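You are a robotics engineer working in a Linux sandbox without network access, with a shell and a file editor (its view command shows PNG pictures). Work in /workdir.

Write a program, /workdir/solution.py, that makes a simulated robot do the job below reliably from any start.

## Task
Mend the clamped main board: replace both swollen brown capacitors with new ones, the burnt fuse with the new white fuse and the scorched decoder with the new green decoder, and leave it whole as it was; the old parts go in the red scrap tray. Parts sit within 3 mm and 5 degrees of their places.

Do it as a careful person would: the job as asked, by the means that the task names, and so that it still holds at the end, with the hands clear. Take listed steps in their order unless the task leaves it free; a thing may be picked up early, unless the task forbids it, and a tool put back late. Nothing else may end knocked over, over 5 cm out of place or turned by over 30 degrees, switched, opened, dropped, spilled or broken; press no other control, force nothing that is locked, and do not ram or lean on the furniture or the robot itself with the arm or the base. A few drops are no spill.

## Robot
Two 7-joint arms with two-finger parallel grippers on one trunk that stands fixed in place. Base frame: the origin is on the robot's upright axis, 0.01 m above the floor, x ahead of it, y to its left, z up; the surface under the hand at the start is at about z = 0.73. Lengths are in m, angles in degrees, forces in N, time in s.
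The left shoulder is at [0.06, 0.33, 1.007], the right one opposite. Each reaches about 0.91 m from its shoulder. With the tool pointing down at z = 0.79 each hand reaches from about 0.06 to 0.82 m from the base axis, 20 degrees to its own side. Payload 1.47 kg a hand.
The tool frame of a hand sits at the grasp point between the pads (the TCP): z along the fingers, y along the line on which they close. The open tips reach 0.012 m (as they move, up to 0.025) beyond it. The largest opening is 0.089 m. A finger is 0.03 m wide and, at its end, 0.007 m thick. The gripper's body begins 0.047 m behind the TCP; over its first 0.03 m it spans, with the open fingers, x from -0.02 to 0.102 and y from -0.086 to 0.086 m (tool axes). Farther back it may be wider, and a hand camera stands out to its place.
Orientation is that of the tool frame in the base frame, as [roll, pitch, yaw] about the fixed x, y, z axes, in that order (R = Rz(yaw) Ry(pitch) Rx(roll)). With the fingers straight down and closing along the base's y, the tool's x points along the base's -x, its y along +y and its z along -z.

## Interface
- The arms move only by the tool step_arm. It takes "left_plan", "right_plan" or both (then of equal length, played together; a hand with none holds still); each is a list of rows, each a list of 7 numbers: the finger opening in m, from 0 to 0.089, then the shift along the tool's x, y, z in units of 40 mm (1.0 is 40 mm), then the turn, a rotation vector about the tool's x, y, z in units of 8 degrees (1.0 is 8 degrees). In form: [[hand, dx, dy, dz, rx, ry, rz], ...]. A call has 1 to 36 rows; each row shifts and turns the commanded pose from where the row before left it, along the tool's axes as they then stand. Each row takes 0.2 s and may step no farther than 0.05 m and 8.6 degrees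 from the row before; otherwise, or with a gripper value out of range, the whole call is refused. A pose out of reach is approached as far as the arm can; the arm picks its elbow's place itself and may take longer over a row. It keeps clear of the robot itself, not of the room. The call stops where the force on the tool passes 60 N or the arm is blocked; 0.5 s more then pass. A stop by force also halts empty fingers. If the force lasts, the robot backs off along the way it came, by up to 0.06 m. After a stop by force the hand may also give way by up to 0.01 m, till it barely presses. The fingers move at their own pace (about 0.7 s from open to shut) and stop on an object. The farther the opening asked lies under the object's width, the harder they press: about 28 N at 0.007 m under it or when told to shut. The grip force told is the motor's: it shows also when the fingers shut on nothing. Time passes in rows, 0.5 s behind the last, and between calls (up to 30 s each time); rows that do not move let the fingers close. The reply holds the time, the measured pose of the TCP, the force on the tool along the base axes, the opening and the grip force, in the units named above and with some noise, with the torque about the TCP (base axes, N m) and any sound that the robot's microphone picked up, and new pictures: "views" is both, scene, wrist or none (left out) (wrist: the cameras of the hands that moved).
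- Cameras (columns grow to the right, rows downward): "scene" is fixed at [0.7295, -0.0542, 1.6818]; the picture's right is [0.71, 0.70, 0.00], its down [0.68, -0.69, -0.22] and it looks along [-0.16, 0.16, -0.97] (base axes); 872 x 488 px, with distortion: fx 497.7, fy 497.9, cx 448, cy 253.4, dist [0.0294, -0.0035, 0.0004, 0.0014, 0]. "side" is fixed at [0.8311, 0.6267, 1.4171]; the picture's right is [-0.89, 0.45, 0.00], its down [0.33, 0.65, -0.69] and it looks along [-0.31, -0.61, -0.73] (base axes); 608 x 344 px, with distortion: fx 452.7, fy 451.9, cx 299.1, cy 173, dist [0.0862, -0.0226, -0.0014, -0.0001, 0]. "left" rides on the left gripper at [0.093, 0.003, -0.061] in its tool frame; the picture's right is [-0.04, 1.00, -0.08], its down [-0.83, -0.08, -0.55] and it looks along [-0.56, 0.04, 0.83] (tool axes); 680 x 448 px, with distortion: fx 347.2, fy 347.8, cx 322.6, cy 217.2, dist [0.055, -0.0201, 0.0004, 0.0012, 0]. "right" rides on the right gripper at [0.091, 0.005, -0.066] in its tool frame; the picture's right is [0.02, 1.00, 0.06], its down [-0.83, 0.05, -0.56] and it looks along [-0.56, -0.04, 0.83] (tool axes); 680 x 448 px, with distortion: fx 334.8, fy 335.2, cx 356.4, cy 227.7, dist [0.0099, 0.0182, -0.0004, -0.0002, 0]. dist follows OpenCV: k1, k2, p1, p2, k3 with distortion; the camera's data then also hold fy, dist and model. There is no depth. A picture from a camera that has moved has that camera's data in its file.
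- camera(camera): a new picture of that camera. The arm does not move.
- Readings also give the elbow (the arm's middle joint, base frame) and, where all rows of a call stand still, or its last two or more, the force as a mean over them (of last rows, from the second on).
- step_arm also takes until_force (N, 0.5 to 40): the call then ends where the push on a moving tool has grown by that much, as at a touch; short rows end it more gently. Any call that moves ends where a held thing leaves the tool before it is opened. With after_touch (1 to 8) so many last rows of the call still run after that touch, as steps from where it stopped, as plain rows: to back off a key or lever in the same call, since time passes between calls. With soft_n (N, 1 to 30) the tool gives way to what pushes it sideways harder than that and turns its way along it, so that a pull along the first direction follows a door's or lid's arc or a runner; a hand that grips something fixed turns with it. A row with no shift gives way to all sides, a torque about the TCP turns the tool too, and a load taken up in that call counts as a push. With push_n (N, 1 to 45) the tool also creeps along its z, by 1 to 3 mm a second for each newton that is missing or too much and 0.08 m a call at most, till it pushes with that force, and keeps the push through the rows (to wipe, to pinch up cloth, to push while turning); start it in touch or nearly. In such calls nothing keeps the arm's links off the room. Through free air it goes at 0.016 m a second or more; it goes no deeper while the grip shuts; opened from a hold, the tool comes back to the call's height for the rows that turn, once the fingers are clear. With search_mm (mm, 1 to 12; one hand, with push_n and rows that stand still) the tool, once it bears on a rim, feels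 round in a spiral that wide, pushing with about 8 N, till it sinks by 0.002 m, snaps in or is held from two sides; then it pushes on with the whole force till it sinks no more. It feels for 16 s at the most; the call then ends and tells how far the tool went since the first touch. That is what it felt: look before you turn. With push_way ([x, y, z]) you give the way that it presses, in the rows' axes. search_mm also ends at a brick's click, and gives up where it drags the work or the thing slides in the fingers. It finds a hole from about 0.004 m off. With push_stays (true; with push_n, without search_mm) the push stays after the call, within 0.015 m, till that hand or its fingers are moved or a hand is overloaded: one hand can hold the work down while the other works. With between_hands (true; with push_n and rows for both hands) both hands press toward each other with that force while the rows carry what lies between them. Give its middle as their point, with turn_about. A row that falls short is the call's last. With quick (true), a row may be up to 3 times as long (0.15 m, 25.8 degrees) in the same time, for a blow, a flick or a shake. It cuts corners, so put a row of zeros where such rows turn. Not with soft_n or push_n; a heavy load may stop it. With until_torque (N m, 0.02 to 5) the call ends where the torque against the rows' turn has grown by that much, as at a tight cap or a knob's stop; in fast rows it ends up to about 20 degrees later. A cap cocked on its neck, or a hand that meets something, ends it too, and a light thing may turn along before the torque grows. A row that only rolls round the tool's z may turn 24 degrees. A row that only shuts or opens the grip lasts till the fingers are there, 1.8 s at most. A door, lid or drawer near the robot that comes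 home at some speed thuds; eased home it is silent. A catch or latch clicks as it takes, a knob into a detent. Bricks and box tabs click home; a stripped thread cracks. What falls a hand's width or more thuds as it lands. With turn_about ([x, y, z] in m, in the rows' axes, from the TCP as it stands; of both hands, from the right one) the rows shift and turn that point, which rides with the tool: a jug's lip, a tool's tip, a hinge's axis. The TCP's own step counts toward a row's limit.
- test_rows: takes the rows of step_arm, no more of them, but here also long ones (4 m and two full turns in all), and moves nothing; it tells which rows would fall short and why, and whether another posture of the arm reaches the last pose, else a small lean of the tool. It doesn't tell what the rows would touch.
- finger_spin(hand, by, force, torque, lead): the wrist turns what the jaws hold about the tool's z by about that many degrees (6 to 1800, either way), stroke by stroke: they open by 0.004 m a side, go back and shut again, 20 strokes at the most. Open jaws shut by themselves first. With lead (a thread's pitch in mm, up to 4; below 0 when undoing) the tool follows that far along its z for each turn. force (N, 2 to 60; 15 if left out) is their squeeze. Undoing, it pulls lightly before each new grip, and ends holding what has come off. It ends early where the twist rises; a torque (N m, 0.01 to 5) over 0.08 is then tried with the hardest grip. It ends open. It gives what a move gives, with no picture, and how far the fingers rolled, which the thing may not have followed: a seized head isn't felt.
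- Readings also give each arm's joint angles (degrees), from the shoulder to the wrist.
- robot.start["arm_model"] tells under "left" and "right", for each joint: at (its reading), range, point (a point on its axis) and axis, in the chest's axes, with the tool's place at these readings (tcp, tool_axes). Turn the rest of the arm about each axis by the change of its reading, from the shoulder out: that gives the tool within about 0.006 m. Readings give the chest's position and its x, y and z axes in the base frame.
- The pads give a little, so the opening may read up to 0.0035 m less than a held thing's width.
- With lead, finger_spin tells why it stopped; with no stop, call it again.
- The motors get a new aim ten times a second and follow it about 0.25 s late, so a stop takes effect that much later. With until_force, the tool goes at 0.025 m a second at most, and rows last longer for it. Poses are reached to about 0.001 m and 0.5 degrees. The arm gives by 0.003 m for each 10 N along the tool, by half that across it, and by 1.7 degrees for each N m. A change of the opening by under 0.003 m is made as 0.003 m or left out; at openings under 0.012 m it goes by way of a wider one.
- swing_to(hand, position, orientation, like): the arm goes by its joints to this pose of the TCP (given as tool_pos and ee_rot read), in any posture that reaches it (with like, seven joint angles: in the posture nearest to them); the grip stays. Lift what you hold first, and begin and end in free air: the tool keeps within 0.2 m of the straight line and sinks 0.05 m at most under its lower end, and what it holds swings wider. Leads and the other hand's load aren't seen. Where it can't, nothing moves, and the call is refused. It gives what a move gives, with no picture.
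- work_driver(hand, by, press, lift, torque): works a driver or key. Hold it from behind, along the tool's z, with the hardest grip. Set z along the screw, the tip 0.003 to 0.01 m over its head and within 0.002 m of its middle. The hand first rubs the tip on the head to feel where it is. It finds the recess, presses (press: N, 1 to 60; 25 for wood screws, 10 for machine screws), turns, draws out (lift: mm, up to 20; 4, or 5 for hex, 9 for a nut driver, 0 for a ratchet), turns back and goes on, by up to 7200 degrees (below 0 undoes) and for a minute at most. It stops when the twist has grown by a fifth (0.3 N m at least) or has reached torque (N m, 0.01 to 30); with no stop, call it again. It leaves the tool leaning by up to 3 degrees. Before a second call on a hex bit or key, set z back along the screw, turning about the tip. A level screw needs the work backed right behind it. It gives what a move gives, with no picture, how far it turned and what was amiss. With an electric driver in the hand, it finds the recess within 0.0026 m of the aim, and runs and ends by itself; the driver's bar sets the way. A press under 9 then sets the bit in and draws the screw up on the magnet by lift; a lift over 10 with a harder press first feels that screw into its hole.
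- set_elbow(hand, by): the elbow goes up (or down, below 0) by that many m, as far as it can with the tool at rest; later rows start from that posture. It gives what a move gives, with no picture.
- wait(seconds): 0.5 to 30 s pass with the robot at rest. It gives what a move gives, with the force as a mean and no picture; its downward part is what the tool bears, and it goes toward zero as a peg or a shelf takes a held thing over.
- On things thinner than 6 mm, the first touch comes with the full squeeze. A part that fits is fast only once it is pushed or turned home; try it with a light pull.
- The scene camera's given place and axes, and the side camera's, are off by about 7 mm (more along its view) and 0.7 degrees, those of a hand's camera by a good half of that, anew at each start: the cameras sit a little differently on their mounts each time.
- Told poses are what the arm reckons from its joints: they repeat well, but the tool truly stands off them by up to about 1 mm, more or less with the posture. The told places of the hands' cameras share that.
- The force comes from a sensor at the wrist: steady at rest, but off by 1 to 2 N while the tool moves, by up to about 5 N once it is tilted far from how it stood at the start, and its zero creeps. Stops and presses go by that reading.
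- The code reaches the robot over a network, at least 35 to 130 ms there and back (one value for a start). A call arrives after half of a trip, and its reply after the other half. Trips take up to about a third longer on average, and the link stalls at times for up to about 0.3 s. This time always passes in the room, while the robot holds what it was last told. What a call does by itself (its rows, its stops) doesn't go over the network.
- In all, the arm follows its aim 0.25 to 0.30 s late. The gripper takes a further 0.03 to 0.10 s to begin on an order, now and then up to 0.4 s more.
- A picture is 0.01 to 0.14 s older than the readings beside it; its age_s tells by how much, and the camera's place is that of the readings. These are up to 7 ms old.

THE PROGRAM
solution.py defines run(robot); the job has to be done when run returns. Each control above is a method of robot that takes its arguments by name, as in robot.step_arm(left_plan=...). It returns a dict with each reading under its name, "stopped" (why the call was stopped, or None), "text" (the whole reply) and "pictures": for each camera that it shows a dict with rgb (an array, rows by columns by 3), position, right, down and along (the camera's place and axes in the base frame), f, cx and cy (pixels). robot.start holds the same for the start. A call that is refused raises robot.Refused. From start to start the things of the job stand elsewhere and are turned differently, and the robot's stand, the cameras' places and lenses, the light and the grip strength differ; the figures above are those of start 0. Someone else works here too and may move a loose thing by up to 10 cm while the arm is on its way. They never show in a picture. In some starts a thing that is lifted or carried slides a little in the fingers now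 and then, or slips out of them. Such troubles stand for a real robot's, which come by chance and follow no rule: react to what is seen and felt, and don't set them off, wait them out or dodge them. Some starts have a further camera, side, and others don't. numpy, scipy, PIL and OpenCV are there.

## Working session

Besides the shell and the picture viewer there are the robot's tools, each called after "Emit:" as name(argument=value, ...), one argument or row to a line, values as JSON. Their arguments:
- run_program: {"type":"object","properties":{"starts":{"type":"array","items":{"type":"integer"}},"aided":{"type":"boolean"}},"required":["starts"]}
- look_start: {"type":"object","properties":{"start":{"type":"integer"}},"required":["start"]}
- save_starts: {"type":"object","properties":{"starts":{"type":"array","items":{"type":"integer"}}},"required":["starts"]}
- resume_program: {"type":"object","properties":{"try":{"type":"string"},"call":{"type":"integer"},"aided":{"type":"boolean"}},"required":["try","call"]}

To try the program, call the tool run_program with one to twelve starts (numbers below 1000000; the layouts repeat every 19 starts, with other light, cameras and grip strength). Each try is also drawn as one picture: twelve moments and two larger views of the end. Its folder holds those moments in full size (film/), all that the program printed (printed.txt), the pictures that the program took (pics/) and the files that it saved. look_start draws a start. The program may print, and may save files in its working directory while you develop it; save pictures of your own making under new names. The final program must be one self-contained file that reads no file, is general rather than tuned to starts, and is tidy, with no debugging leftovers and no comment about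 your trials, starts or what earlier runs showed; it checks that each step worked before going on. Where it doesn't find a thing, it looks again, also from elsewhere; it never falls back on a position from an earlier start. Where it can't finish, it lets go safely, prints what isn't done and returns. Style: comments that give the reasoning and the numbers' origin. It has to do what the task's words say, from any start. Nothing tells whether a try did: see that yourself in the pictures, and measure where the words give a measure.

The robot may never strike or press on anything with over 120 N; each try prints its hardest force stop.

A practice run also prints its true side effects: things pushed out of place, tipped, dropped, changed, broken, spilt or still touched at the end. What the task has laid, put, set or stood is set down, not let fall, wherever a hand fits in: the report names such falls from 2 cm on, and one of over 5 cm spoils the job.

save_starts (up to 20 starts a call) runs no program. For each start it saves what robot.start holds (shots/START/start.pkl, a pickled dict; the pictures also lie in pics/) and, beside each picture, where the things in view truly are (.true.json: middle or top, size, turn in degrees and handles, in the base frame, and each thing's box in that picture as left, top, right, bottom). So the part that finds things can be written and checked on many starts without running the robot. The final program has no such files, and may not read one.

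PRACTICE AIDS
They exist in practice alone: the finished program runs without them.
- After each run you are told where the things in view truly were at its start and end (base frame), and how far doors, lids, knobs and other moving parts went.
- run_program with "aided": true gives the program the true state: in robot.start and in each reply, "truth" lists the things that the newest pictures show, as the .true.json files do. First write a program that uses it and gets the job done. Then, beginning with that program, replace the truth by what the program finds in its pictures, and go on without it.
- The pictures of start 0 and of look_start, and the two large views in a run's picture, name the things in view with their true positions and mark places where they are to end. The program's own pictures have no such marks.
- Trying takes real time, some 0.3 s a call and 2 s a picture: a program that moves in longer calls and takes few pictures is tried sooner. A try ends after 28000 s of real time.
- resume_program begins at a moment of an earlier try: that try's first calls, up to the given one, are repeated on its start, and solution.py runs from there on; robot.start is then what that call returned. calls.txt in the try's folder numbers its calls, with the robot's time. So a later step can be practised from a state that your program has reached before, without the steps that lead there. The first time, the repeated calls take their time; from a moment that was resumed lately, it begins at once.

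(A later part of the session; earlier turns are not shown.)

```bash
cd /workdir && sed -n 248,640p src/d_job.py
```

```text
    def find_mat(self, views):
        bench = self.bench
        points = grid(shift([*bench.board[:2, 3], bench.level(bench.MAT_TOP)]), 0.25, 0.5, 0.004)
        standing = bench.fixtures() + [Box(bench.tray, bench.tray_size * [-1, -1, 0], bench.tray_size)]
        rgb, seen = map(np.array, zip(*(view.ground(points, standing) for view in views)))
        likeness = ((cool(rgb) * seen).sum(0) + 0.007) / (seen.sum(0) + 0.01)       # what is hidden is likely mat
        _, t = best_rectangles(likeness, points, np.multiply(bench.MAT[1][:2], 2 * bench.k * MM), angles=range(50, 131, 2))[0]
        if apply(inverse(t), bench.tray[:3, 3])[0] < 0:
            t = t @ turn(Z, 180)

        def place(x):
            return scaled(t @ nudge(x), bench.k)

        edges = [Outline(view, block(*bench.MAT) * [1, 1, 0.02], cool, place, 0.5, standing) for view in views]
        t = t @ nudge(fit(edges, (15, 8, 0.05, 0.01, 0.01, 3), (20, 10, 5, 3))[0])
        holders = [Outline(view, block(*corners), red, place, 0.5) for view in views for corners in bench.HOLDERS]
        x, support = fit(edges + holders, (3, 3, 0.05, 0.01, 0.01, 1), (4, 3, 2))
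        if support < 0.3:
            raise Failed("the mat was not found")
        bench.mat = t @ nudge(x)

    def survey(self):
        """Learn the cameras' places, the board with its print, the tray and the mat."""
        bench = self.bench = Bench()
        for arm in self.arms:
            arm.eye_correction = np.zeros(6)
            self.park(arm)
        self.find_board(self.arms[0])
        sightings, overviews = [], []
        for arm in self.arms:
            sightings += self.calibrate(arm)
            overviews.append(self.overview(arm))
        bench.board[2, 3] = np.mean([t[2, 3] for _, t in sightings])
        bench.k = np.mean([t[2, 2] for _, t in sightings])
        bench.board_print = Print(sightings, 0.074, 0.044, bench.on_board())
        lid = shift(bench.cover.place + COVER.size[2] / 2 * Z)
        bench.cover_print = Print([(view, t @ lid) for view, t in sightings], *COVER.size[:2] / 2 - 2 * MM)
        self.find_tray(overviews)
        self.find_mat(overviews)
        for view in overviews:
            self.note_loose(view, view.t[:3, 3] + 0.35 * view.t[:3, 2], 0.33, 0.0014)

    def register(self, seat, *views):
        """Bring the board's pose up to date from its print in the first view, for it creeps on the
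        mat as it is worked on. The fit is best at the seat, and it takes in that arm's own error
        there. Each view's camera is then set so that it sees the board in just that pose."""
        bench, found = self.bench, []
        behind = bench.on_board() + [box for arm in self.arms for box in self.load_boxes(arm)]
        for view in views:
            rough = bench.board_print.search(view, scaled(bench.board, bench.k), 0.03, range(-10, 11, 2), behind)
            patches = Patches(view, bench.board_print, lambda x: rough @ nudge(x), seat.place, behind)
            x, support = fit([patches], (2.5, 2.5, 2, 0.5, 0.5, 2), (8, 3, 2))
            if support < 0.3:
                return False
            found.append(scaled(rough @ nudge(x), 1 / bench.k))
        foot = seat.place * [1, 1, 0] * bench.k
        bench.board = placed(turn(Z, heading(found[0][:3, 0])), foot, np.r_[apply(found[0], foot)[:2], bench.level(0)])
        for view, t in zip(views, found):
            view.t = bench.board @ inverse(t) @ view.t
        return True

    def hover(self, arm, seat, t):
        """Go over a pose that is given in the board's frame, look where the board is now, and give
        that pose in the base frame."""
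        bench = self.bench
        self.travel(arm, shift(HOVER * Z) @ bench.board @ t, alone=False)
        if not (self.register(seat, self.look(arm)) or self.register(seat, self.look_at(arm, bench.board[:3, 3], 0.22))
                or self.register(seat, self.find_board(arm))):
            raise Failed("the board's print was not recognised")
        if apart(arm.aim, shift(HOVER * Z) @ bench.board @ t)[0] > 5 * MM:
            self.travel(arm, shift(HOVER * Z) @ bench.board @ t, alone=False)
        return bench.board @ t

    def note_loose(self, view, middle, half, step):
        """Note the new parts that a view shows in a square, in place of those noted there before. A
        part that is not spotted again is struck off only if it should be in the middle of the view."""
        bench = self.bench
        found = [(kind, t) for _, kind, t in sorted(bench.spot_loose(view, middle, half, step), key=lambda f: -f[0])]

        def outdated(kind, t):
            inside = np.abs(t[:2, 3] - middle[:2]).max() < half / 2 and view.sees(t[None, :3, 3], bench.fixtures())[0]
            return kind in NEW_PARTS and (inside or any(apart(t, new)[0] < 0.015 for _, new in found))

        bench.loose = found + [entry for entry in bench.loose if not outdated(*entry)]

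    def take_note(self, kind, near, within):
        """Take the nearest part of a kind off the list of loose parts and give its pose, or None."""
        loose = self.bench.loose
        distance, index = min(((np.linalg.norm(t[:2, 3] - near[:2]), i) for i, (other, t) in enumerate(loose)
                               if other is kind), default=(np.inf, 0))
        return loose.pop(index)[1] if distance < within else None

    def examine(self, kind, guess, by_colour=True):
        """The exact pose of a part that seems to lie at a guessed pose, from two close-ups, or None.
        It is also found if it has rolled on or has been moved."""
        bench, guess = self.bench, self.bench.laid_flat(kind, guess)
        place, arm = guess[:3, 3], self.nearest(guess[:3, 3])
        if arm.grip < OPEN:
            arm.set_grip(OPEN)
        view = self.look_at(arm, place, 0.2)
        if by_colour:
            self.note_loose(view, place, 0.13, 0.001)
            guesses = [self.take_note(kind, place, 0.12)]
            if guesses[0] is None:
                return None
        else:
            guesses = [bench.spot_tumbled(view, guess)] if kind is COVER else [bench.spot_near(kind, view, guess), guess]
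        middle = guesses[0][:3, 3] + 0.02 * unit((place - arm.shoulder) * [1, 1, 0])
        along = 0.09 * kind.rest_frame(guesses[0])[:3, 0]        # the second view shows an end
        beside = min((middle + along, middle - along), key=lambda point: abs(np.linalg.norm(point - arm.shoulder) - 0.67))
        views = [view, self.look_at(arm, beside, 0.2)]
        fits = [measure_loose(kind, views, guess, bench.k, bench.fixtures()) for guess in guesses]
        fits = [(t, support) for t, support in fits if support > 0.6 and (by_colour or bench.shows(kind, views, t))]
        if not fits:
            return None
        t, support = max(fits, key=lambda found: found[1])
        # Two pictures tell height and lean poorly, so the part is taken to lie flat if that fits as well.
        flat, flat_support = kind.refine(views, bench.laid_flat(kind, t), bench.k, bench.fixtures(),
                                         (2, 2, 0.02, 0.02, 0.02, 4))
        if flat_support > support - 0.1 and (t[2, 3] < flat[2, 3] or bench.has_room(kind.box(flat, bench.k))):
            t = flat
        return t @ key_turn(kind, [(view, t) for view in views], bench.k) if kind.prongs else t

    def examine_cover(self, guess):
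        """The pose of the cover near a guessed one, or None. It is known by the print on its top. If
        only its outline is found, it has tumbled over: its top faces down, or aside as in the guess."""
        bench, lid, t = self.bench, shift(COVER.size[2] / 2 * Z), guess
        for distance, within, angles in ((0.2, 0.02, range(-12, 13, 4)), (0.28, 0.11, range(0, 360, 5)),
                                         (0.2, 0.02, range(0, 360, 5))):
            t = bench.laid_flat(COVER, t)
            view = self.look_at(self.nearest(t[:3, 3]), t[:3, 3], distance)
            rough = bench.cover_print.search(view, scaled(t, bench.k) @ lid, within, angles)
            x, support = fit([Patches(view, bench.cover_print, lambda x: rough @ nudge(x))],
                             (2.5, 2.5, 0.05, 0.05, 0.05, 4), (6, 3, 2))
            if support > (0.8 if distance < 0.25 else 0.5):
                t = scaled(rough @ nudge(x) @ inverse(lid), 1 / bench.k)
                if distance < 0.25:
                    return t
        t = self.examine(COVER, guess, by_colour=False)
        return t if t is None or t[:3, 2] @ (guess[:3, 2] - 3 * Z) > 0 else t @ turn(X, 180)

    def found_in(self, seat, kind):
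        """Look whether a part that is missing is in its seat after all. One that slips right above
        it falls back, and then stands loosely in its mouth, up to a prong's length higher. The
        board's print has edges all over, so the part's top must also hide the board's green."""
        bench = self.bench
        arm = self.nearest(bench.seated(seat)[:3, 3])
        arm.set_grip(OPEN)
        views = [self.look_at(arm, bench.seated(seat)[:3, 3], 0.18, yaw, tilt) for yaw, tilt in ((-30, 45), (30, 10))]
        self.register(seat, *views)
        seated = bench.seated(seat)
        t, support = max((kind.refine(views, shift(height * MM * Z) @ seated, bench.k, bench.on_board(),
                                      (1, 1, 2, 3, 3, 3), (8, 5, 3, 2)) for height in (0, 3, 6)), key=lambda found: found[1])
        top = grid(shift((kind.size[2] / 2 - 2 * MM) * Z), *kind.size[:2] / 2 - 1.5 * MM, 0.5 * MM) * bench.k
        for points in (apply(t, top), apply(seated, top)):
            greenness = max(np.mean(green(view.colours(view.project(points))) > 0.5) for view in views)     # glare pales it
            if support > 0.55 and abs(greenness - (kind.tone is green)) < 0.3:
                seat.holds = kind
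        return bool(seat.holds)

    def take_stock(self):
        """Keep a picture of the board and the tray, so that a part that falls later shows as a change."""
        view = self.overview(self.nearest(self.bench.tray[:3, 3]), 0.02, 0.08)
        self.register(self.bench.fuse, view)
        self.stock = view, self.bench.board

    def guesses(self, kind):
        """Where to look for a loose part, as (pose, whether its colour shows it there): where one
        was last seen, then where something has changed, then all over the bench."""
        bench, (left, right) = self.bench, self.arms
        new = kind in NEW_PARTS
        yield from [(t, new) for other, t in bench.loose if other is kind][:3]
        earlier = self.stock
        self.take_stock()
        view, self.stock = self.stock[0], earlier
        for t in bench.spot_fallen(kind, view, *earlier):
            yield t, new and not bench.cluttered(t[:3, 3])
        for arm, x, y in ((left, 0.07, 0.18), (right, 0.07, 0.18), (left, -0.12, 0.05), (right, 0.14, -0.05)) * new:
            view = self.overview(arm, x, y)
            self.note_loose(view, view.t[:3, 3] + 0.35 * view.t[:3, 2], 0.33, 0.0014)
            yield from [(t, True) for other, t in bench.loose if other is kind][:3]

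    def find(self, kind):
        """The exact pose of a loose part, which is taken off the list."""
        for guess, by_colour in self.guesses(kind):
            with suppress(OutOfSight):
                t = self.examine_cover(guess) if kind is COVER else self.examine(kind, guess, by_colour)
                if t is not None:
                    self.take_note(kind, t[:3, 3], 0.012 if kind in NEW_PARTS else 0.15)
                    return t
            self.take_note(kind, guess[:3, 3], MM)
        raise Failed("no %s was found" % kind.name)


# ---------------------------------------------------------------- the repair

SLIDES = ((0, -3, 0), (0, 3, 0), (3, 0, 0), (-3, 0, 0), (0, 0, 14), (0, 0, -14),       # in the pads: x, z in mm, turn
          (0, -7, 0), (4, -4, 0), (0, 7, 0), (4, 4, 0), (-4, -4, 0))


class Repair(Workplace):
    """The steps of the job."""

    def seat_grips(self, arm, seat):
        """The grips with which an arm can work at a seat, in the part's frame, the best first."""
        bench = self.bench
        seated, boxes = bench.seated(seat), bench.obstacles(0.5 * MM, but=[seat])
        for grip in sorted(seat.new.seat_grips(bench.k), key=lambda grip: grip.cost + arm.strain(seated @ grip.t)):
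            if grip.on(seated).clear(boxes, PLAY) and arm.reaches(shift((HOVER + 0.02) * Z) @ seated @ grip.t):
                yield grip

    def plan_pull(self, arm, seat):
        """A grip on the seated part, and a pose in the board's frame in which the other hand's shut
        fingers hold the board down. The closer they are to the part, the less it can lever the board up."""
        bench, helper = self.bench, self.other(arm)
        boxes, seated = bench.obstacles(2 * MM), bench.seated(seat)
        foot = np.multiply(bench.CLAMP[0][1][:2], MM)
        ahead = (heading(bench.board[:3, 0]) + 45) % 90 - 45
        presses = []
        for x, y, lean in itertools.product(range(-70, 71, 10), range(-36, 37, 12), (55, 45, 30)):
            spot = np.array([x, y, 0]) * MM
            lever = max(((foot + s * seat.place[:2]) / (foot + s * spot[:2])).max() for s in (-1, 1))
            t = placed(pointing_down(ahead, 0, -helper.side * lean), [0, -helper.side * 7 * MM, tip(0)],
                       apply(bench.board, spot * bench.k))
            if (t[1, 3] - seated[1, 3]) * helper.side > 0 and hand_clear(shift(MM * Z) @ t, 0, boxes):
                presses.append((2 * np.log(lever), t))
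        grips = [(grip.cost + arm.strain(seated @ grip.t), grip) for grip in self.seat_grips(arm, seat)]
        for (_, grip), (_, press) in sorted(itertools.product(grips, presses), key=lambda pair: pair[0][0] + pair[1][0]):
            hand = seated @ grip.t
            if (np.linalg.norm(apply(hand, -0.12 * Z) - apply(press, -0.12 * Z)) > 0.13     # the bodies, roughly
                    and hand_clear(hand, grip.width + PLAY, hand_boxes(press, 0), 0.01) and helper.reaches(press)):
                return grip, inverse(bench.board) @ press
        raise Failed("the hands cannot both get at the %s" % seat.old.name)

    def hold_down(self, helper, seat, press):
        """Press the board onto the mat with a hand's shut fingers, from a pose in the board's frame."""
        helper.set_grip(0)
        if helper.approach(shift(6 * MM * Z) @ self.hover(helper, seat, press)):
            raise Failed("something lies on the board")
        if not helper.touch(-0.012 * Z):
            raise Failed("the board was not felt")
        for force in (12, 20):
            helper.bear(force)

    def pull_out(self, arm, seat):
        """Pull a part straight up out of its seat, with a force that grows until it comes, while the
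        other hand holds the board down. At full stretch an arm lifts little more than its payload;
        when its force lags by three steps, it wiggles the part once, and then gives up."""
        bench, helper = self.bench, self.other(arm)
        grip, press = self.plan_pull(arm, seat)
        self.park(arm)
        self.hold_down(helper, seat, press)
        arm.set_grip(grip.width + PLAY)
        arm.settle(self.hover(arm, seat, shift(seat.place * bench.k) @ grip.t))
        kind, seat.holds = seat.holds, None         # after a mishap from here on, only a look can tell
        arm.close_on(kind, bench.seated(seat), grip.width)
        self.heard.clear()
        start = arm.at

        def loose():
            return "pop" in self.heard or arm.at[2, 3] > start[2, 3] + 5 * MM

        for force in range(0, 49, 3):
            if force > 15:
                helper.press(min(1.3 * force, 50))
            arm.bear(-force)
            if loose() or -arm.pressure() < force - 9:
                break
        for last_resort in (arm.wiggle, arm.relax):
            if not loose():
                last_resort()
        if not loose():
            arm.set_grip(grip.width + PLAY)
            helper.relax()
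            seat.holds, seat.tight = kind, True
            raise Failed("the %s did not come out" % kind.name)
        arm.move(pose(start, [*start[:2, 3], arm.aim[2, 3]]), shift(HOVER * Z) @ start, step=0.008)
        helper.relax()
        self.park(helper)

    def put_down(self, arm, points, free, useful=lambda t: True):
        """Set the held part down where a level map has most room for it and the fingers, turned so
        that its pose is useful. Gives that pose."""
        bench, kind = self.bench, arm.load
        step, boxes = np.linalg.norm(points[0, 1] - points[0, 0]), bench.obstacles(2 * MM)
        axes = unit([points[0, 1] - points[0, 0], points[1, 0] - points[0, 0]])
        room = np.float32(ndimage.distance_transform_edt(np.pad(free, 1)) - ndimage.distance_transform_edt(~np.pad(free, 1)))[1:-1, 1:-1] * step
        part = kind.box(arm.held, bench.k).surface(step)
        shape = np.vstack([part, hand_skin(round(arm.width + PLAY, 3))]) - arm.held[:3, 3]
        options = []
        for spin in range(-180, 180, 20):
            attitude = turn(Z, spin) @ pose(arm.level)
            around = apply(attitude, shape)
            lowest = min(around[len(part):, 2].min(), apply(attitude @ pose(arm.held), kind.solid * bench.k)[:, 2].min())
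            cells = np.int32(np.round(around[around[:, 2] < lowest + 0.025] @ axes.T / step))
            size = np.abs(cells).max()
            footprint = np.zeros((2 * size + 1,) * 2, np.uint8)
            footprint[cells[:, 1] + size, cells[:, 0] + size] = 1
            merit = (np.minimum(cv2.erode(room, footprint), 0.03)
                     - 0.03 * np.linalg.norm(points - points.mean((0, 1)), axis=-1))
            for index in np.argsort(-merit, axis=None)[:60:10]:
                t = placed(attitude, arm.held[:3, 3], points.reshape(-1, 3)[index] - lowest * Z)
                options.append((merit.flat[index] - 0.008 * (arm.strain(t) + abs(spin) / 180), t))
        possible = (t for _, t in sorted(options, key=lambda option: -option[0])
                    if hand_clear(shift(2 * MM * Z) @ t, arm.width + PLAY, boxes) and arm.reaches(t)
                    and arm.reaches(shift(HOVER * Z) @ t))
        best = next(possible, None)
        if best is None:
            raise Failed("there is no room to put the %s down" % kind.name)
        t = next((t for t in itertools.chain([best], possible) if useful(t @ arm.held)), best)
        self.travel(arm, shift(HOVER * Z) @ t)
        if not arm.approach(shift(8 * MM * Z) @ t) and not arm.touch(-0.02 * Z):
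            raise Failed("no ground was felt under the %s" % kind.name)
        if arm.at[2, 3] > t[2, 3] + 0.018:
            raise Failed("something lies in the way of the %s" % kind.name)
        arm.bear(0.5)
        t = arm.at @ arm.held
        bench.loose.insert(0, (kind, t))
        for opening in arm.width + np.array([0.3, 1]) * PLAY:       # a round part comes to rest between the fingers
            arm.set_grip(opening)
        arm.move_by(HOVER * Z, step=0.015)
        return t

    def set_aside(self, arm, table, useful=lambda t: True):
        """Lay the held part on the table. If it did not lie flat, it is leant over to settle on another face."""
        if arm.load.flatness(arm.level @ arm.held) < 0.7:
            arm.level = max(leans(arm.level), key=lambda t: arm.load.flatness(t @ arm.held))
        self.put_down(arm, *table, useful)

    def choose_grip(self, options, last_resort=False):
        """The cheapest (arm, grip) that is free and within reach and has not failed before, and the
        fingers' play; or None. In a tight place, less play and a smaller margin have to do."""
        options = sorted(options, key=lambda option: option[1].cost + option[0].strain(option[1].t))
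        for margin, play in ((3 * MM, PLAY), (2 * MM, 8 * MM), (0.5 * MM, 5 * MM))[:2 + last_resort]:
            boxes = self.bench.obstacles(margin)
            for arm, grip in options:
                if (grip.clear(boxes, play) and arm.reaches(grip.t) and arm.reaches(shift(HOVER * grip.up()) @ grip.t)
                        and not any(np.less(apart(grip.t, t), (3 * MM, 8)).all() for t in self.blocked)):
                    return arm, grip, play
        return None

    def pick_up(self, kind, t, arm, grip, play):
        """Lift a loose part from pose t. The fingers feel their way down, for it may have been moved.
        So thin a part as a fuse needs the tips right on the ground, so for that they feel on to it."""
        bench, up = self.bench, grip.up()
        bench.loose.insert(0, (kind, t))
        arm.set_grip(grip.width + play)
        self.travel(arm, shift(HOVER * up) @ grip.t)
        now, support = kind.refine([self.look(arm)], t, bench.k, bench.fixtures(), (0.7, 0.7, 0.7, 0.1, 0.1, 2))
        if support > 0.4:
            grip, t = grip.on(now @ inverse(t)), now
        above = kind.footprint[2] * bench.k + 4 * MM
        met = arm.approach(shift(above * up) @ grip.t)
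        if not met:
            arm.settle(arm.aim)
            met = arm.touch(-up * (above + 2 * MM * isinstance(kind, Fuse)))
        if met:
            short = (arm.at[:3, 3] - grip.t[:3, 3]) @ up
            arm.bear(0)
            arm.move_by(up * max(tip(grip.width) - tip(arm.grip) + 0.5 * MM, 0))
            if short > 2.5 * MM:
                self.blocked.append(grip.t)
                raise Failed("the fingers met something beside the %s" % kind.name)
        arm.close_on(kind, t, grip.width)
        bench.loose.pop(0)
        arm.move_by(HOVER * Z, step=0.01)

    def fetch(self, kind, t, ready):
        """Pick up a loose part from pose t with a grip that ready(pose) chooses, and give that arm. A
        part that lies too far, too close to something or the wrong way round is first laid out."""
        for _ in range(3):
            choice = ready(t)
            if choice:
                self.pick_up(kind, t, *choice)
                return choice[0]
            for skews in ((0,), (-12, 12), (-25, 25)):
                choice = self.choose_grip(itertools.product(self.arms, kind.any_grips(t, self.bench.k, skews)), True)
                if choice:
                    break
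            else:
                break
            table = self.look_at_table(choice[0])
            self.pick_up(kind, t, *choice)
            self.set_aside(choice[0], table, lambda t: kind.flatness(t) < 0.98 or ready(t, 0.6))
            t = self.find(kind)
        self.bench.loose.append((kind, t))
        raise Failed("the %s cannot be gripped where it lies" % kind.name)

    def fetch_new(self, seat):
        """Pick up the part for a seat, in a grip from which it can be fitted, and give that arm."""
        bench, kind = self.bench, seat.new
        fitters = {arm: list(itertools.islice(self.seat_grips(arm, seat), 4)) for arm in self.arms}
```

```bash
cd /workdir && cat src/b2_parts.py src/b3_bench.py
```

```text
# ---------------------------------------------------------------- the parts
# All things of the job share one scale k, which is measured on the board. The sizes here are in mm
# at k = 1, read off close-up pictures. A part's frame lies at its body's middle and is parallel to
# the board's when the part is seated.

class Grip:
    """A hand's pose on a part, the part's width between the pads, and a cost: lower is better."""

    def __init__(self, t, width, cost):
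        self.t, self.width, self.cost = t, width, cost
        self.around = []        # boxes that the open fingers have to pass

    def on(self, t):
        return Grip(t @ self.t, self.width, self.cost)

    def up(self):
        """The steepest way up in the plane of the pads."""
        return unit(Z - self.t[:3, 1] * self.t[2, 1])

    def clear(self, boxes, play):
        """Whether the hand is free, both shut on the part and open by that much more."""
        return hand_clear(self.t, self.width + play, self.around + boxes) and hand_clear(self.t, self.width, boxes)


class Kind:
    """A kind of part."""

    PRONG_LENGTH = 5.1
    lying = pose()          # turns it onto its side, with its longest extent along x
    prongs = ()             # pins or tabs as (x, size along x, size along y); they key it to its socket
    round = False           # whether it may roll about its long axis
    yaw_step, tilts = 180, (0, -10, 10, -20, 20, -30, 30)      # of a hand that holds it at its seat

    def __init__(self, name, tone):
        self.name, self.tone = name, tone
        self.size = np.ptp(self.body, axis=0)
        self.footprint = np.abs(self.lying[:3, :3] @ self.size)
        self.solid = np.vstack([self.body] + [np.array([x * MM, 0, -self.size[2] / 2 - self.PRONG_LENGTH * MM])
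                                              for x, _, _ in self.prongs])

    def box(self, t, k):
        return Box(t, -k * (self.size / 2 + bool(self.prongs) * self.PRONG_LENGTH * MM * Z), k * self.size / 2)

    def outlines(self, view, place, k, behind=()):
        return [Outline(view, self.body * k, self.tone, place, 0.8, behind)]

    def marks(self, view, place, t, k):
        """More outlines for a part near pose t, once it is known which way round it is: its prongs."""
        bottom, body = -self.size[2] / 2 / MM, Box(t, -k * self.size / 2, k * self.size / 2)
        return [Outline(view, k * block((x - size_x / 2, -size_y / 2, bottom - self.PRONG_LENGTH),
                                        (x + size_x / 2, size_y / 2, bottom)), white, place, 1, [body])
                for x, size_x, size_y in self.prongs]

    def roll(self, view, t, k):
        """The turn about its own axis that its outline leaves open; none if it is not round."""
        return pose()

    def doubt(self, view, t, k):
        """How much a view over the board speaks against pose t, apart from the edges."""
        return 0

    def refine(self, views, t, k, behind, spread, reaches=(5, 3, 2)):
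        """The pose near t that fits the views best, and its support."""
        outlines = [outline for view in views for outline in self.outlines(view, lambda x: moved(t, x), k, behind)]
        x, support = fit(outlines, spread, reaches)
        return moved(t, x), support

    def spot(self, rgb, seen, points, k, count):
        """Likely poses of such parts in a level map, as (score, pose); 1 is a clear find. Gaps as wide
        as a capacitor's stripe are closed. A patch that is far too big or runs off the map is cloth."""
        step = np.linalg.norm(points[0, 1, :2] - points[0, 0, :2])
        likeness = ndimage.grey_closing(ramp(self.tone(rgb), 0.25, 0.55) * seen, round(0.01 / step))
        patches = ndimage.label(np.pad(likeness > 0.3, 5, constant_values=True))[0]
        areas = np.bincount(patches.ravel())[patches] * (patches > 0) * step ** 2
        likeness *= areas[5:-5, 5:-5] < 4 * np.prod(self.footprint[:2] * k)
        return [(score / 0.6, t @ self.lying)
                for score, t in best_rectangles(likeness, points, self.footprint[:2] * k, count=count)]

    def seat_grips(self, k):
        """The ways to hold the part by its top as it goes in or out, in the part's frame."""
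        for depth, tilt, yaw in itertools.product(self.depths, self.tilts, range(0, 360, self.yaw_step)):
            attitude = pointing_down(yaw, tilt)
            width = k * np.ptp(self.body @ attitude[:3, 1])
            yield Grip(placed(attitude, tip(width) * Z, (k * self.size[2] / 2 - depth * MM) * Z), width,
                       abs(tilt) / 25 + (self.depths[0] - depth) / 4)

    def flatness(self, t):
        """1 for a part that lies on its side, 0 for one that stands on end or on edge."""
        length, _, thickness = (t @ inverse(self.lying))[2, :3]
        return np.sqrt(max(1 - length ** 2, 0)) if self.round else abs(thickness)

    def rest_frame(self, t):
        """For a loose part: z upward as far as its shape allows, and x along its longer side."""
        axes = list((t @ inverse(self.lying))[:3, :3].T)
        if self.round and self.flatness(t) > 0.7:
            up = Z - axes[0] * axes[0][2]
        else:
            up = axes.pop(np.abs(axes)[:, 2].argmax())
        return frame(up * up[2], np.cross(up * up[2], axes[0]), t[:3, 3])

    def extent(self, t, k):
        """The box round a loose part, prongs included."""
        corners = apply(inverse(self.rest_frame(t)) @ t, self.solid * k)
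        return Box(self.rest_frame(t), corners.min(0), corners.max(0))

    def loose_grip(self, box, yaw, tilt=0, roll=0, slide=0.0, raised=0.0, skew=0):
        """A grip on a loose part with that extent. The middle of the tips, or with a tilt their lower
        corner, lies `slide` from its middle toward the camera, and `reach` less `raised` below it."""
        across, width = pointing_down(yaw + skew, 0, roll), 2 * box.half[1 - yaw // 90 % 2]
        hand = placed(across @ turn(Y, tilt), lowest_point(width, tilt), apply(across, [slide, 0, self.reach * MM - raised]))
        return Grip(box.t @ hand, width, (abs(tilt) + abs(roll) + 3 * abs(skew)) / 40 + (abs(slide) + 3 * raised) / 0.02)

    def any_grips(self, t, k, skews=(0,)):
        """All ways to lift a loose part; its prongs, or a fuse's ends, give the poorest hold. Pads
        that close askew turn the part to suit them, as long as it fits between them when open."""
        box = self.extent(t, k)
        for yaw, skew, tilt, raised in itertools.product((0, 90, 180, 270), skews, (0, -20, -10, 10, 20, 40), (0, 0.5, 0.8)):
            farthest = max(box.half[yaw // 90 % 2] - 6 * MM + (0 if tilt else FINGER_HALF_WIDTH - MM), 0)
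            rolls = (0, -15, 15, -30, 30) if self.round and self.flatness(t) > 0.7 and not yaw % 180 else (0,)
            for roll, slide in itertools.product(rolls, np.unique(np.linspace(-farthest, farthest, 5))):
                grip = self.loose_grip(box, yaw, tilt, roll, slide, raised * self.reach * MM, skew)
                grip.cost += 1.5 * (abs(grip.t[:3, 1] @ t[:3, 2 if self.prongs else 0]) > 0.7)
                if self.flatness(t) < 0.7:
                    grip.cost -= 8 * max(self.flatness(hand @ inverse(grip.t) @ t) for hand in leans(grip.t))
                grip.around = [box] if skew else []
                yield grip

    def ready_grips(self, t, k):
        """The grips on a loose part from which it can be fitted. A part with prongs is held by the
        11 mm next to them, prongs to the camera, which leaves its top to the other hand."""
        box = self.extent(t, k)
        yaw = 90 * round(heading(-t[:3, 2] @ box.t[:3, :3]) / 90)
        slide = k * (self.size[2] - self.PRONG_LENGTH * MM) / 2 - 10.5 * MM + FINGER_HALF_WIDTH
        return [self.loose_grip(box, yaw, 0, roll, slide) for roll in ((0, -15, 15) if self.round else (0,))]


class Capacitor(Kind):
    body = np.vstack([drum(7.6, -11.4, 11.4), drum(8.25, -10.75, 10.75)])
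    lying, round, prongs = turn(Y, 90), True, ((-3.8, 1, 3), (3.8, 3, 1))
    yaw_step, depths, reach, entry = 30, (14.5, 12), 7, 2.9
    TOP = 11.6      # the level of its bare metal top, which is 13 mm across

    def marks(self, view, place, t, k):
        """The glossy sleeve mirrors the fingers beside it, but the top's edge is always sharp."""
        facing = unit(apply(inverse(t), view.t[:3, 3]))[2] > 0.3
        return [Outline(view, drum(6.5, self.TOP, self.TOP) * k, white, place)] * int(facing)

    def roll(self, view, t, k):
        """The least turn that lays its axes on the cross that is scored in its top."""
        angles = np.arange(-45, 315, 0.5)
        spokes = np.array([(r * np.cos(a), r * np.sin(a), self.TOP) for r in np.linspace(2, 4.5, 6)
                           for a in np.radians(angles)])
        middles = grid(pose(), 1.2, 1.2, 0.3).reshape(-1, 1, 3)
        rgb = view.colours(view.project(apply(t, (middles + spokes) * k * MM)))
        darkness = dark(rgb).reshape(len(middles), -1, 180).mean(1)       # the four arms are summed
        lines = -ndimage.gaussian_filter1d(darkness, 14, order=2, mode="wrap")
        return turn(Z, angles[lines.max(0).argmax()])


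class Decoder(Kind):
    body, lying, prongs = block((-15, -3, -8.4), (15, 3, 8.4)), turn(X, 90), ((-4.3, 13.6, 1.2), (9, 5.2, 1.2))
    depths, reach, entry = (12, 9), 2.6, 2.2
    dot = drum(1.13, 8.4, 8.4) - 12 * MM * X

    def marks(self, view, place, t, k):
        """The white dot on its top, and that top's edges, fix its pitch."""
        marks = super().marks(view, place, t, k)
        if unit(apply(inverse(t), view.t[:3, 3]))[2] > 0.3:
            marks += [Outline(view, self.dot * k, white, place),
                      Outline(view, block((-15, -3, 8.4), (15, 3, 8.4)) * k, self.tone, place, 1)]
        return marks


class Cover(Kind):
    body = block((-22.75, -15.9, -13.35), (22.75, 15.9, 13.35))
    yaw_step, depths, reach, entry = 90, (18,), 8, 2.3

    def flatness(self, t):
        """Only the right way up will do."""
        return (1 + t[2, 2]) / 2


class Fuse(Kind):
    body, round, reach, entry = apply(turn(Y, 90), drum(2.25, -12, 12)), True, 2.0, 3.3
    barrel = apply(turn(Y, 90), drum(2.3, -7, 7))

    def outlines(self, view, place, k, behind=()):
        """The barrel has a colour of its own; the end caps mirror their surroundings."""
        return [Outline(view, self.barrel * k, self.tone, place, 0.3, behind),
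                Outline(view, self.body * k, self.tone, place, 1, behind)]

    def doubt(self, view, t, k):
        """The fingers hide most of its edges, but where the green board shows, it cannot be."""
        axis = apply(t, np.outer(np.linspace(-0.46, 0.46, 24), k * self.size * X))
        return 2 * np.mean(ramp(green(view.colours(view.project(axis))), 0.3, 0.6) * view.sees(axis))

    def spot(self, rgb, seen, points, k, count):
        """It may differ little from the table, but nothing else there is a short thin bar."""
        found = best_rectangles(self.tone(rgb) - 0.7 * red(rgb), points, self.footprint[:2] * k, ridge_score,
                                ndimage.binary_erosion(seen, iterations=3), count)
        return [(score / 0.3, t) for score, t in found]

    def ready_grips(self, t, k, deeper=0.0):
        """The clips are closer together than a finger is wide, so only a finger's corner fits. Its
        edges rise at 40 and 50 degrees, so it sits 1.3 mm off the middle to clear both clips alike."""
        return [self.loose_grip(self.extent(t, k), yaw, 40, 0, -1.3 * MM, -deeper) for yaw in (0, 180)]

    def seat_grips(self, k):
        """In the clips there is no ground right under it, so the fingers can take a safer hold."""
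        return self.ready_grips(pose(), k, 0.7 * MM)


CAPACITOR, OLD_CAPACITOR = Capacitor("new capacitor", blue), Capacitor("swollen capacitor", dark)
DECODER, OLD_DECODER = Decoder("new decoder", green), Decoder("scorched decoder", dark)
FUSE, OLD_FUSE = Fuse("new fuse", white), Fuse("burnt fuse", dark)
COVER = Cover("shield cover", white)
NEW_PARTS = (CAPACITOR, DECODER, FUSE)


def measure_loose(kind, views, guess, k, behind):
    """A loose part's pose and its support. A stripe or a neighbour may have misled the first guess,
    or the part may stand on end or lean on something, so while it fits badly, such poses are tried,
    and then edges are sought farther off. The later a pose is tried, the less likely it is."""
    flat, starts, fits = kind.rest_frame(guess), [guess], []
    turns = [(turn(Z, yaw), 0) for yaw in (25, -25, 90)] + [(pose(), aside) for aside in (3, -3)]
    turns += [(turn(Z, yaw) @ turn(axis, angle), 0) for angle in (90, 25, -25) for yaw in (0, 90)
              for axis in ((Y,) if kind.round else (X, Y))]
    for turned, aside in turns:
        t = flat @ shift(aside * MM * Y) @ turned @ kind.lying
        starts.append(shift(k * (np.ptp(kind.body @ t[2, :3]) - np.ptp(kind.body @ guess[2, :3])) / 2 * Z) @ t)
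    for farther, start in itertools.product(((), (20, 14)), starts):
        t, support = kind.refine(views, start, k, behind, (4, 4, 3, 5, 5, 10), (*farther, 8, 5, 3, 2, 2))
        fits.append((support - 0.025 * np.sqrt(len(fits)), t, support))
        if support > 0.87:
            break
    return max(fits, key=lambda found: found[0])[1:]


def keying_evidence(kind, view, t, k):
    """How well a picture shows the prongs, and a capacitor's stripe and top, where pose t puts them."""
    eye, bottom, evidence = apply(inverse(t), view.t[:3, 3]), -kind.size[2] / 2 / MM, 0
    across = unit(np.cross(Z, eye))
    pixel = np.linalg.norm(eye) / view.lens[0, 0] / k / MM

    def colours(points, behind=()):
        points = apply(t, np.asarray(points) * k * MM)
        return view.colours(view.project(points)), view.sees(points, behind)

    body = [Box(t, -k * kind.size / 2, k * kind.size / 2)]
    for x, size_x, size_y in kind.prongs:       # each prong has two long edges
        half = (abs(across[0]) * size_x + abs(across[1]) * size_y) / 2
        line = np.linspace((x, 0, bottom - 1.5), (x, 0, bottom - 4.5), 6)
        for side in (-across, across):
            (inner, outer), seen = colours([line + side * max(half - 1.5 * pixel, 0),
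                                            line + side * (half + 1.5 * pixel)], body)
            contrast = seen.all(0) @ np.log((inner + 15) / (outer + 15)) / len(line)
            evidence += min(np.sqrt(np.mean(contrast ** 2)), 0.8)
    if kind is DECODER and unit(eye)[2] > 0.3:      # the dot is brighter than the top's other end
        (dot, plain), seen = colours([kind.dot / MM * [side, 1, 1] for side in (1, -1)])
        evidence += seen.all() * np.clip(np.median(white(dot) - white(plain)), -0.8, 0.8)
    if kind is CAPACITOR:
        # The pale stripe lies on the -x side and is 45 degrees wide. Unlike glare, it has sharp borders.
        for side in (-1, 1):
            outs = np.array([turn(Z, 180 + side * angle)[:3, 0] for angle in np.linspace(16.5, 28.5, 5)])
            lines = np.array([outs * 8.25 + z * Z for z in range(-9, 8, 2)])
            (inner, outer), seen = colours([lines - side * across * 1.2 * pixel, lines + side * across * 1.2 * pixel])
            seen = seen.all((0, 2))
            step = np.max(seen @ np.log((inner[..., 0] + 15) / (outer[..., 0] + 15))) / max(seen.sum(), 1)
            facing = outs[2] @ unit(eye * [1, 1, 0])
            evidence += ramp(facing, 0.3, 0.55) * ramp(seen.sum(), 0, 4) * (2 * ramp(step, 0.1, 0.4) - 1)
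        ring = drum(1, 0, 0)[:36] / MM
        rgb, seen = colours([ring * 8.25 + z * Z for z in range(-9, 10, 3)])
        seen &= ring @ unit(eye * [1, 1, 0]) > 0.35
        end, end_seen = colours(ring * 4 + kind.TOP * np.sign(eye[2]) * Z)
        if abs(eye[2]) > 0.25 * np.linalg.norm(eye) and seen.any() and end_seen.any():
            # In red light the metal top is brighter than the blue sleeve; the underside is not.
            metal = np.log((np.median(end[end_seen, 0]) + 15) / (np.percentile(rgb[seen, 0], 30) + 15))
            evidence += np.sign(eye[2]) * (ramp(metal, 0, 0.5) - 0.5)
    return evidence


def key_turn(kind, sightings, k, step=10):
    """The turn of a part within its own outline that the sightings (view, pose) bear out best."""
    turns = (turn(X, end) @ turn(Z, roll) for end in (0, 180) for roll in range(0, 360, step if kind.round else 180))
    return max(turns, key=lambda turned: sum(keying_evidence(kind, view, t @ turned, k) for view, t in sightings))


# ---------------------------------------------------------------- the bench

class Seat:
    """A place on the board: the kinds that come out of it and go into it, and their middle in mm."""

    def __init__(self, old, new, place):
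        self.old, self.new, self.place = old, new, np.array(place) * MM
        self.holds = old
        self.tight = False      # whether an arm was too weak to pull its part out
        self.tried = False      # whether a new part has been brought to it before


class Bench:
    """What is known of the things on the table. The board's frame lies in the middle of its top,
    with x toward the shield cover; the mat's likewise, with x toward the tray."""

    PLATE = block((-76, -45.8, -0.5), (76, 45.8, 0))
    TRAY_FLOOR, MAT_TOP, TABLE_TOP = -16.8, -19.2, -25.35
    CLAMP = (((-80, -50, MAT_TOP), (80, 50, -12)), ((-76, -46, -12), (76, 46, 0)))
    FITTINGS = (((-21, 10, 0), (-7, 24, 2.5)), ((32, -44, 0), (68, -25, 11)),                     # chip, jacks
                ((-58, -26, 0), (-42, -17, 5.5)), ((-58, 18, 0), (-42, 27, 5.5)),                 # sockets
                ((21, 10, 0), (52, 17, 5.5)))
    CLIPS = (((-15.5, -34.2, 0), (-9.3, -25.8, 11)), ((5.3, -34.2, 0), (11.5, -25.8, 11)))
    MAT = ((-250, -79.5, TABLE_TOP - MAT_TOP), (250, 79.5, 0))
    HOLDERS = (((-187.5, 36, 0), (-172.5, 44, 8.4)), ((-141.5, 36, 0), (-126.5, 44, 8.4)),        # pink, fixed to the mat
               ((-193.2, -21, 0), (-188.8, -9, 8.4)), ((-175.2, -21, 0), (-170.8, -9, 8.4)),
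               ((-142.5, -22.2, 0), (-114.5, -15.8, 8.4)))
    TRAY = np.array([51.5, 43.5, 22]) * MM     # half its length and width, and its height

    def __init__(self):
        # Until the survey, only the height counts: the table is at about 0.73 and the clamp 3 cm high.
        self.board, self.k = shift((0.6, 0, 0.77)), 1.28
        self.capacitors = [Seat(OLD_CAPACITOR, CAPACITOR, (-50.3, y, 16.9)) for y in (22.8, -21.3)]
        self.fuse = Seat(OLD_FUSE, FUSE, (-2.2, -29.1, 7.4))
        self.decoder = Seat(OLD_DECODER, DECODER, (36.1, 13.65, 13.9))
        self.cover = Seat(COVER, COVER, (36.1, 13.65, 13.65))
        self.seats = [*self.capacitors, self.fuse, self.decoder, self.cover]
        self.mat = self.tray = self.tray_size = self.board_print = self.cover_print = None
        self.loose = []      # (kind, pose) of the parts that were last seen lying about

    def level(self, height):
        return self.board[2, 3] + height * self.k * MM

    def boxes(self, t, corners):
        return [Box(t, *np.multiply(pair, self.k * MM)) for pair in corners]

    def seated(self, seat):
        return self.board @ shift(seat.place * self.k)

    def on_board(self, but=()):
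        """All that stands on the board, but for some seats' parts. The fuse's grips are made to fit its clips."""
        boxes = self.boxes(self.board, self.FITTINGS + self.CLIPS * (self.fuse not in but))
        return boxes + [seat.holds.box(self.seated(seat), self.k) for seat in self.seats if seat.holds and seat not in but]

    def tray_walls(self):
        x, y, z = self.tray_size
        return [Box(self.tray, (s * x, s * y, 0), corner) for s in (-1, 1)
                for corner in ((s * (x - 4 * MM), -s * y, z), (-s * x, s * (y - 4 * MM), z))]

    def fixtures(self, but=()):
        """All that stands on the mat."""
        boxes = self.boxes(self.board, self.CLAMP) + self.on_board(but)
        return boxes if self.mat is None else boxes + self.boxes(self.mat, self.HOLDERS) + self.tray_walls()

    def obstacles(self, margin=0.0, but=()):
        """All that a hand must keep off, widened by the margin, but for some seats' parts."""
        boxes = [Box(shift(self.level(self.TABLE_TOP) * Z), (-2, -2, -1), (2, 2, 0))] + self.fixtures(but)
        if self.mat is not None:
            boxes += self.boxes(self.mat, [self.MAT])
        boxes += [kind.extent(t, self.k) for kind, t in self.loose]
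        return [box.widened(margin) for box in boxes]

    def has_room(self, box):
        """Whether a box stays out of the mat and what stands on it, as far as their places are known."""
        points = box.surface(0.005)
        return all(other.distance(points).min() > -1.5 * MM for other in self.fixtures() + self.boxes(self.mat, [self.MAT]))

    def off_mat(self, points):
        return beyond(self.mat, np.multiply(self.MAT[1][:2], self.k * MM), points)

    def over_board(self, points, margin=0.0):
        return beyond(self.board, self.PLATE.max(0)[:2] * self.k, points) < margin

    def in_tray(self, points):
        return beyond(self.tray, self.tray_size[:2], points) < -4 * MM

    def cluttered(self, points):
        """Where colour alone does not single out a part: on or by the board, and in the tray."""
        return self.over_board(points, 0.025) | self.in_tray(points)

    def onto_ground(self, points):
        height = np.select([self.over_board(points), self.in_tray(points), self.off_mat(points) < 0],
                           [0, self.TRAY_FLOOR, self.MAT_TOP], self.TABLE_TOP)
        return points * [1, 1, 0] + np.multiply.outer(self.level(height), Z)

    def laid_flat(self, kind, t):
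        """The pose of a part that lies flat on the ground under pose t."""
        middle = self.onto_ground(t[:3, 3]) + kind.footprint[2] * self.k / 2 * Z
        return pose(turn(Z, heading(kind.rest_frame(t)[:3, 0])), middle) @ kind.lying

    def samples(self, view):
        """Samples of the mat's colour and of the table's in a view."""
        points = self.onto_ground(grid(self.mat, 0.45, 0.3, 0.01))
        rgb, seen = view.ground(points, self.fixtures())
        return [rgb[seen & ~self.in_tray(points) & (side * self.off_mat(points) > 0)] for side in (-1, 1)]

    def balance(self, view):
        """The gains that give the mat its usual bluish cast. Warm light would halve a capacitor's blue."""
        mat = np.median([(100, 100, 85), *self.samples(view)[0]], 0)       # with no mat in view, a warm grey
        return np.array([1, 1, 1.07 * mat[:2].max() / mat[2]])

    def plain(self, view, points):
        """Which points show the colour of the mat or of the table, whichever lies under them or beside them."""
        rgb = view.colours(view.project(points))
        mat, table = (resembles(rgb, sample) & (side * self.off_mat(points) > -0.015)
                      for side, sample in zip((-1, 1), self.samples(view)))
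        return (mat | table) & ~self.over_board(points, -5 * MM)

    def bare(self, view, points):
        """Which points of the ground are in sight, and which of them show mere mat or table."""
        seen = view.ground(points, self.fixtures())[1]
        return seen, seen & self.plain(view, points)

    def foreign(self, kind, view, points):
        """Which points may lie in a part of this kind, going by their colour. Tin mirrors any ground."""
        rgb = view.colours(view.project(points))
        hues = {red: red(rgb), green: green(rgb), blue: blue(rgb * self.balance(view))}
        hues_fit = np.all([(value > 0.45) == (hue is kind.tone) for hue, value in hues.items()], 0)
        return hues_fit if kind is COVER else hues_fit & ~self.plain(view, points)

    def shows(self, kind, views, t):
        """Whether the colours in a view bear out a part at pose t. Edges alone are found all over the board."""
        core = Box(t, -0.35 * self.k * kind.size, 0.35 * self.k * kind.size).surface(0.002)
        return max(np.mean(self.foreign(kind, view, core) & view.sees(core)) for view in views) > 0.5

    def spot_loose(self, view, middle, half, step):
        """The likely new parts in a square of the ground, as (score, kind, pose). A part has bare
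        ground round it, unlike a fold of cloth, and what is taken for one part is not used again."""
        ground = self.onto_ground(grid(shift(middle), half, half, step))
        seen, bare = (cv2.blur(np.float32(mask), (int(0.08 / step),) * 2) for mask in self.bare(view, ground))
        taken = [box.widened(1.5 * MM) for box in self.fixtures()] + [Box(self.tray, self.tray_size * [-1, -1, 0], self.tray_size)]
        taken += [kind.box(t, self.k).widened(5 * MM) for kind, t in self.loose if kind is COVER]
        found = []
        for kind, count, gains in ((CAPACITOR, 3, self.balance(view)), (DECODER, 1, 1), (FUSE, 2, 1)):
            points = ground + kind.footprint[2] * self.k / 2 * Z
            rgb, free = view.ground(points, taken)
            for score, t in kind.spot(rgb * gains, free, points, self.k, count):
                at = np.linalg.norm(points - t[:3, 3], axis=-1).argmin()
                if score > 0.4 and bare.flat[at] > 0.5 * seen.flat[at]:
                    found.append((score, kind, t))
                    taken.append(Box(t, -self.k * kind.size * [0.55, 0.55, 0.85], self.k * kind.size * [0.55, 0.55, 0.85]))
        return found

    def spot_near(self, kind, view, guess):
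        """A better guess at a part's pose: the patch of its size near by that is least like the ground.
        Only on open ground can it have rolled far."""
        points = self.onto_ground(grid(shift(guess[:3, 3]), 0.12, 0.12, 0.0012)) + kind.footprint[2] * self.k / 2 * Z
        others = [other.box(t, self.k).widened(3 * MM) for other, t in self.loose if other is not kind]
        seen = np.where(self.over_board(points), *(view.ground(points, boxes + others)[1]
                                                   for boxes in (self.on_board(), self.fixtures())))
        distance = np.linalg.norm((points - guess[:3, 3])[..., :2], axis=-1)
        nearness = ramp(distance, np.where(self.cluttered(points), 0.05, 0.2), 0)
        score, t = best_rectangles(self.foreign(kind, view, points) & seen, points, kind.footprint[:2] * self.k,
                                   allowed=nearness)[0]
        return t @ kind.lying if score > 0.2 else guess

    def spot_tumbled(self, view, guess):
        """The likeliest pose of the cover near a guessed one, from the edges of whichever face is up."""
        ground, found = self.onto_ground(guess[:3, 3]), []
        for tumbled in (pose(), turn(X, 90), turn(Z, 90) @ turn(Y, 90)):
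            size = np.abs(apply(tumbled, COVER.size)) * self.k
            points = grid(shift(ground + size[2] * Z), 0.13, 0.13, 0.001)
            rgb, seen = view.ground(points)
            likely = cv2.blur(np.float32(self.foreign(COVER, view, points) & seen), (25, 25))
            score, t = best_rectangles(np.gradient(np.log(rgb + 20), axis=(1, 0)), points, size[:2], frame_score, likely,
                                       angles=range(0, 180, 4))[0]
            found.append((score, t @ shift(-size[2] / 2 * Z) @ tumbled))
        return max(found, key=lambda option: option[0])[1]

    def spot_fallen(self, kind, view, earlier, earlier_board):
        """Likely poses of a part that has fallen since an earlier picture from the same place. This
        needs no colour of its own, so it also serves for old parts, and on the board or in the tray."""
        ground = self.onto_ground(grid(shift(self.board[:3, 3]), 0.3, 0.5, 0.0012))
        points = ground + kind.footprint[2] * self.k / 2 * Z
        crept = np.where(self.over_board(points)[..., None], apply(earlier_board @ inverse(self.board), points), points)
        emptied = [seat.old.box(self.seated(seat), self.k) for seat in self.seats if seat.old is kind and not seat.holds]
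        (now, seen), (then, seen_then) = view.ground(points, self.on_board() + emptied), earlier.ground(crept)
        now, then = np.log(now + 20), np.log(then + 20)
        now -= np.median(now - then, (0, 1))
        near = np.ones((3, 3))      # the camera comes back to within a pixel
        change = np.maximum(now - cv2.dilate(then, near), cv2.erode(then, near) - now).max(-1)
        found = best_rectangles(ramp(change, 0.06, 0.2) * (seen & seen_then), points, kind.footprint[:2] * self.k, count=3)
        return [t @ kind.lying for score, t in found if score > 0.2]
```

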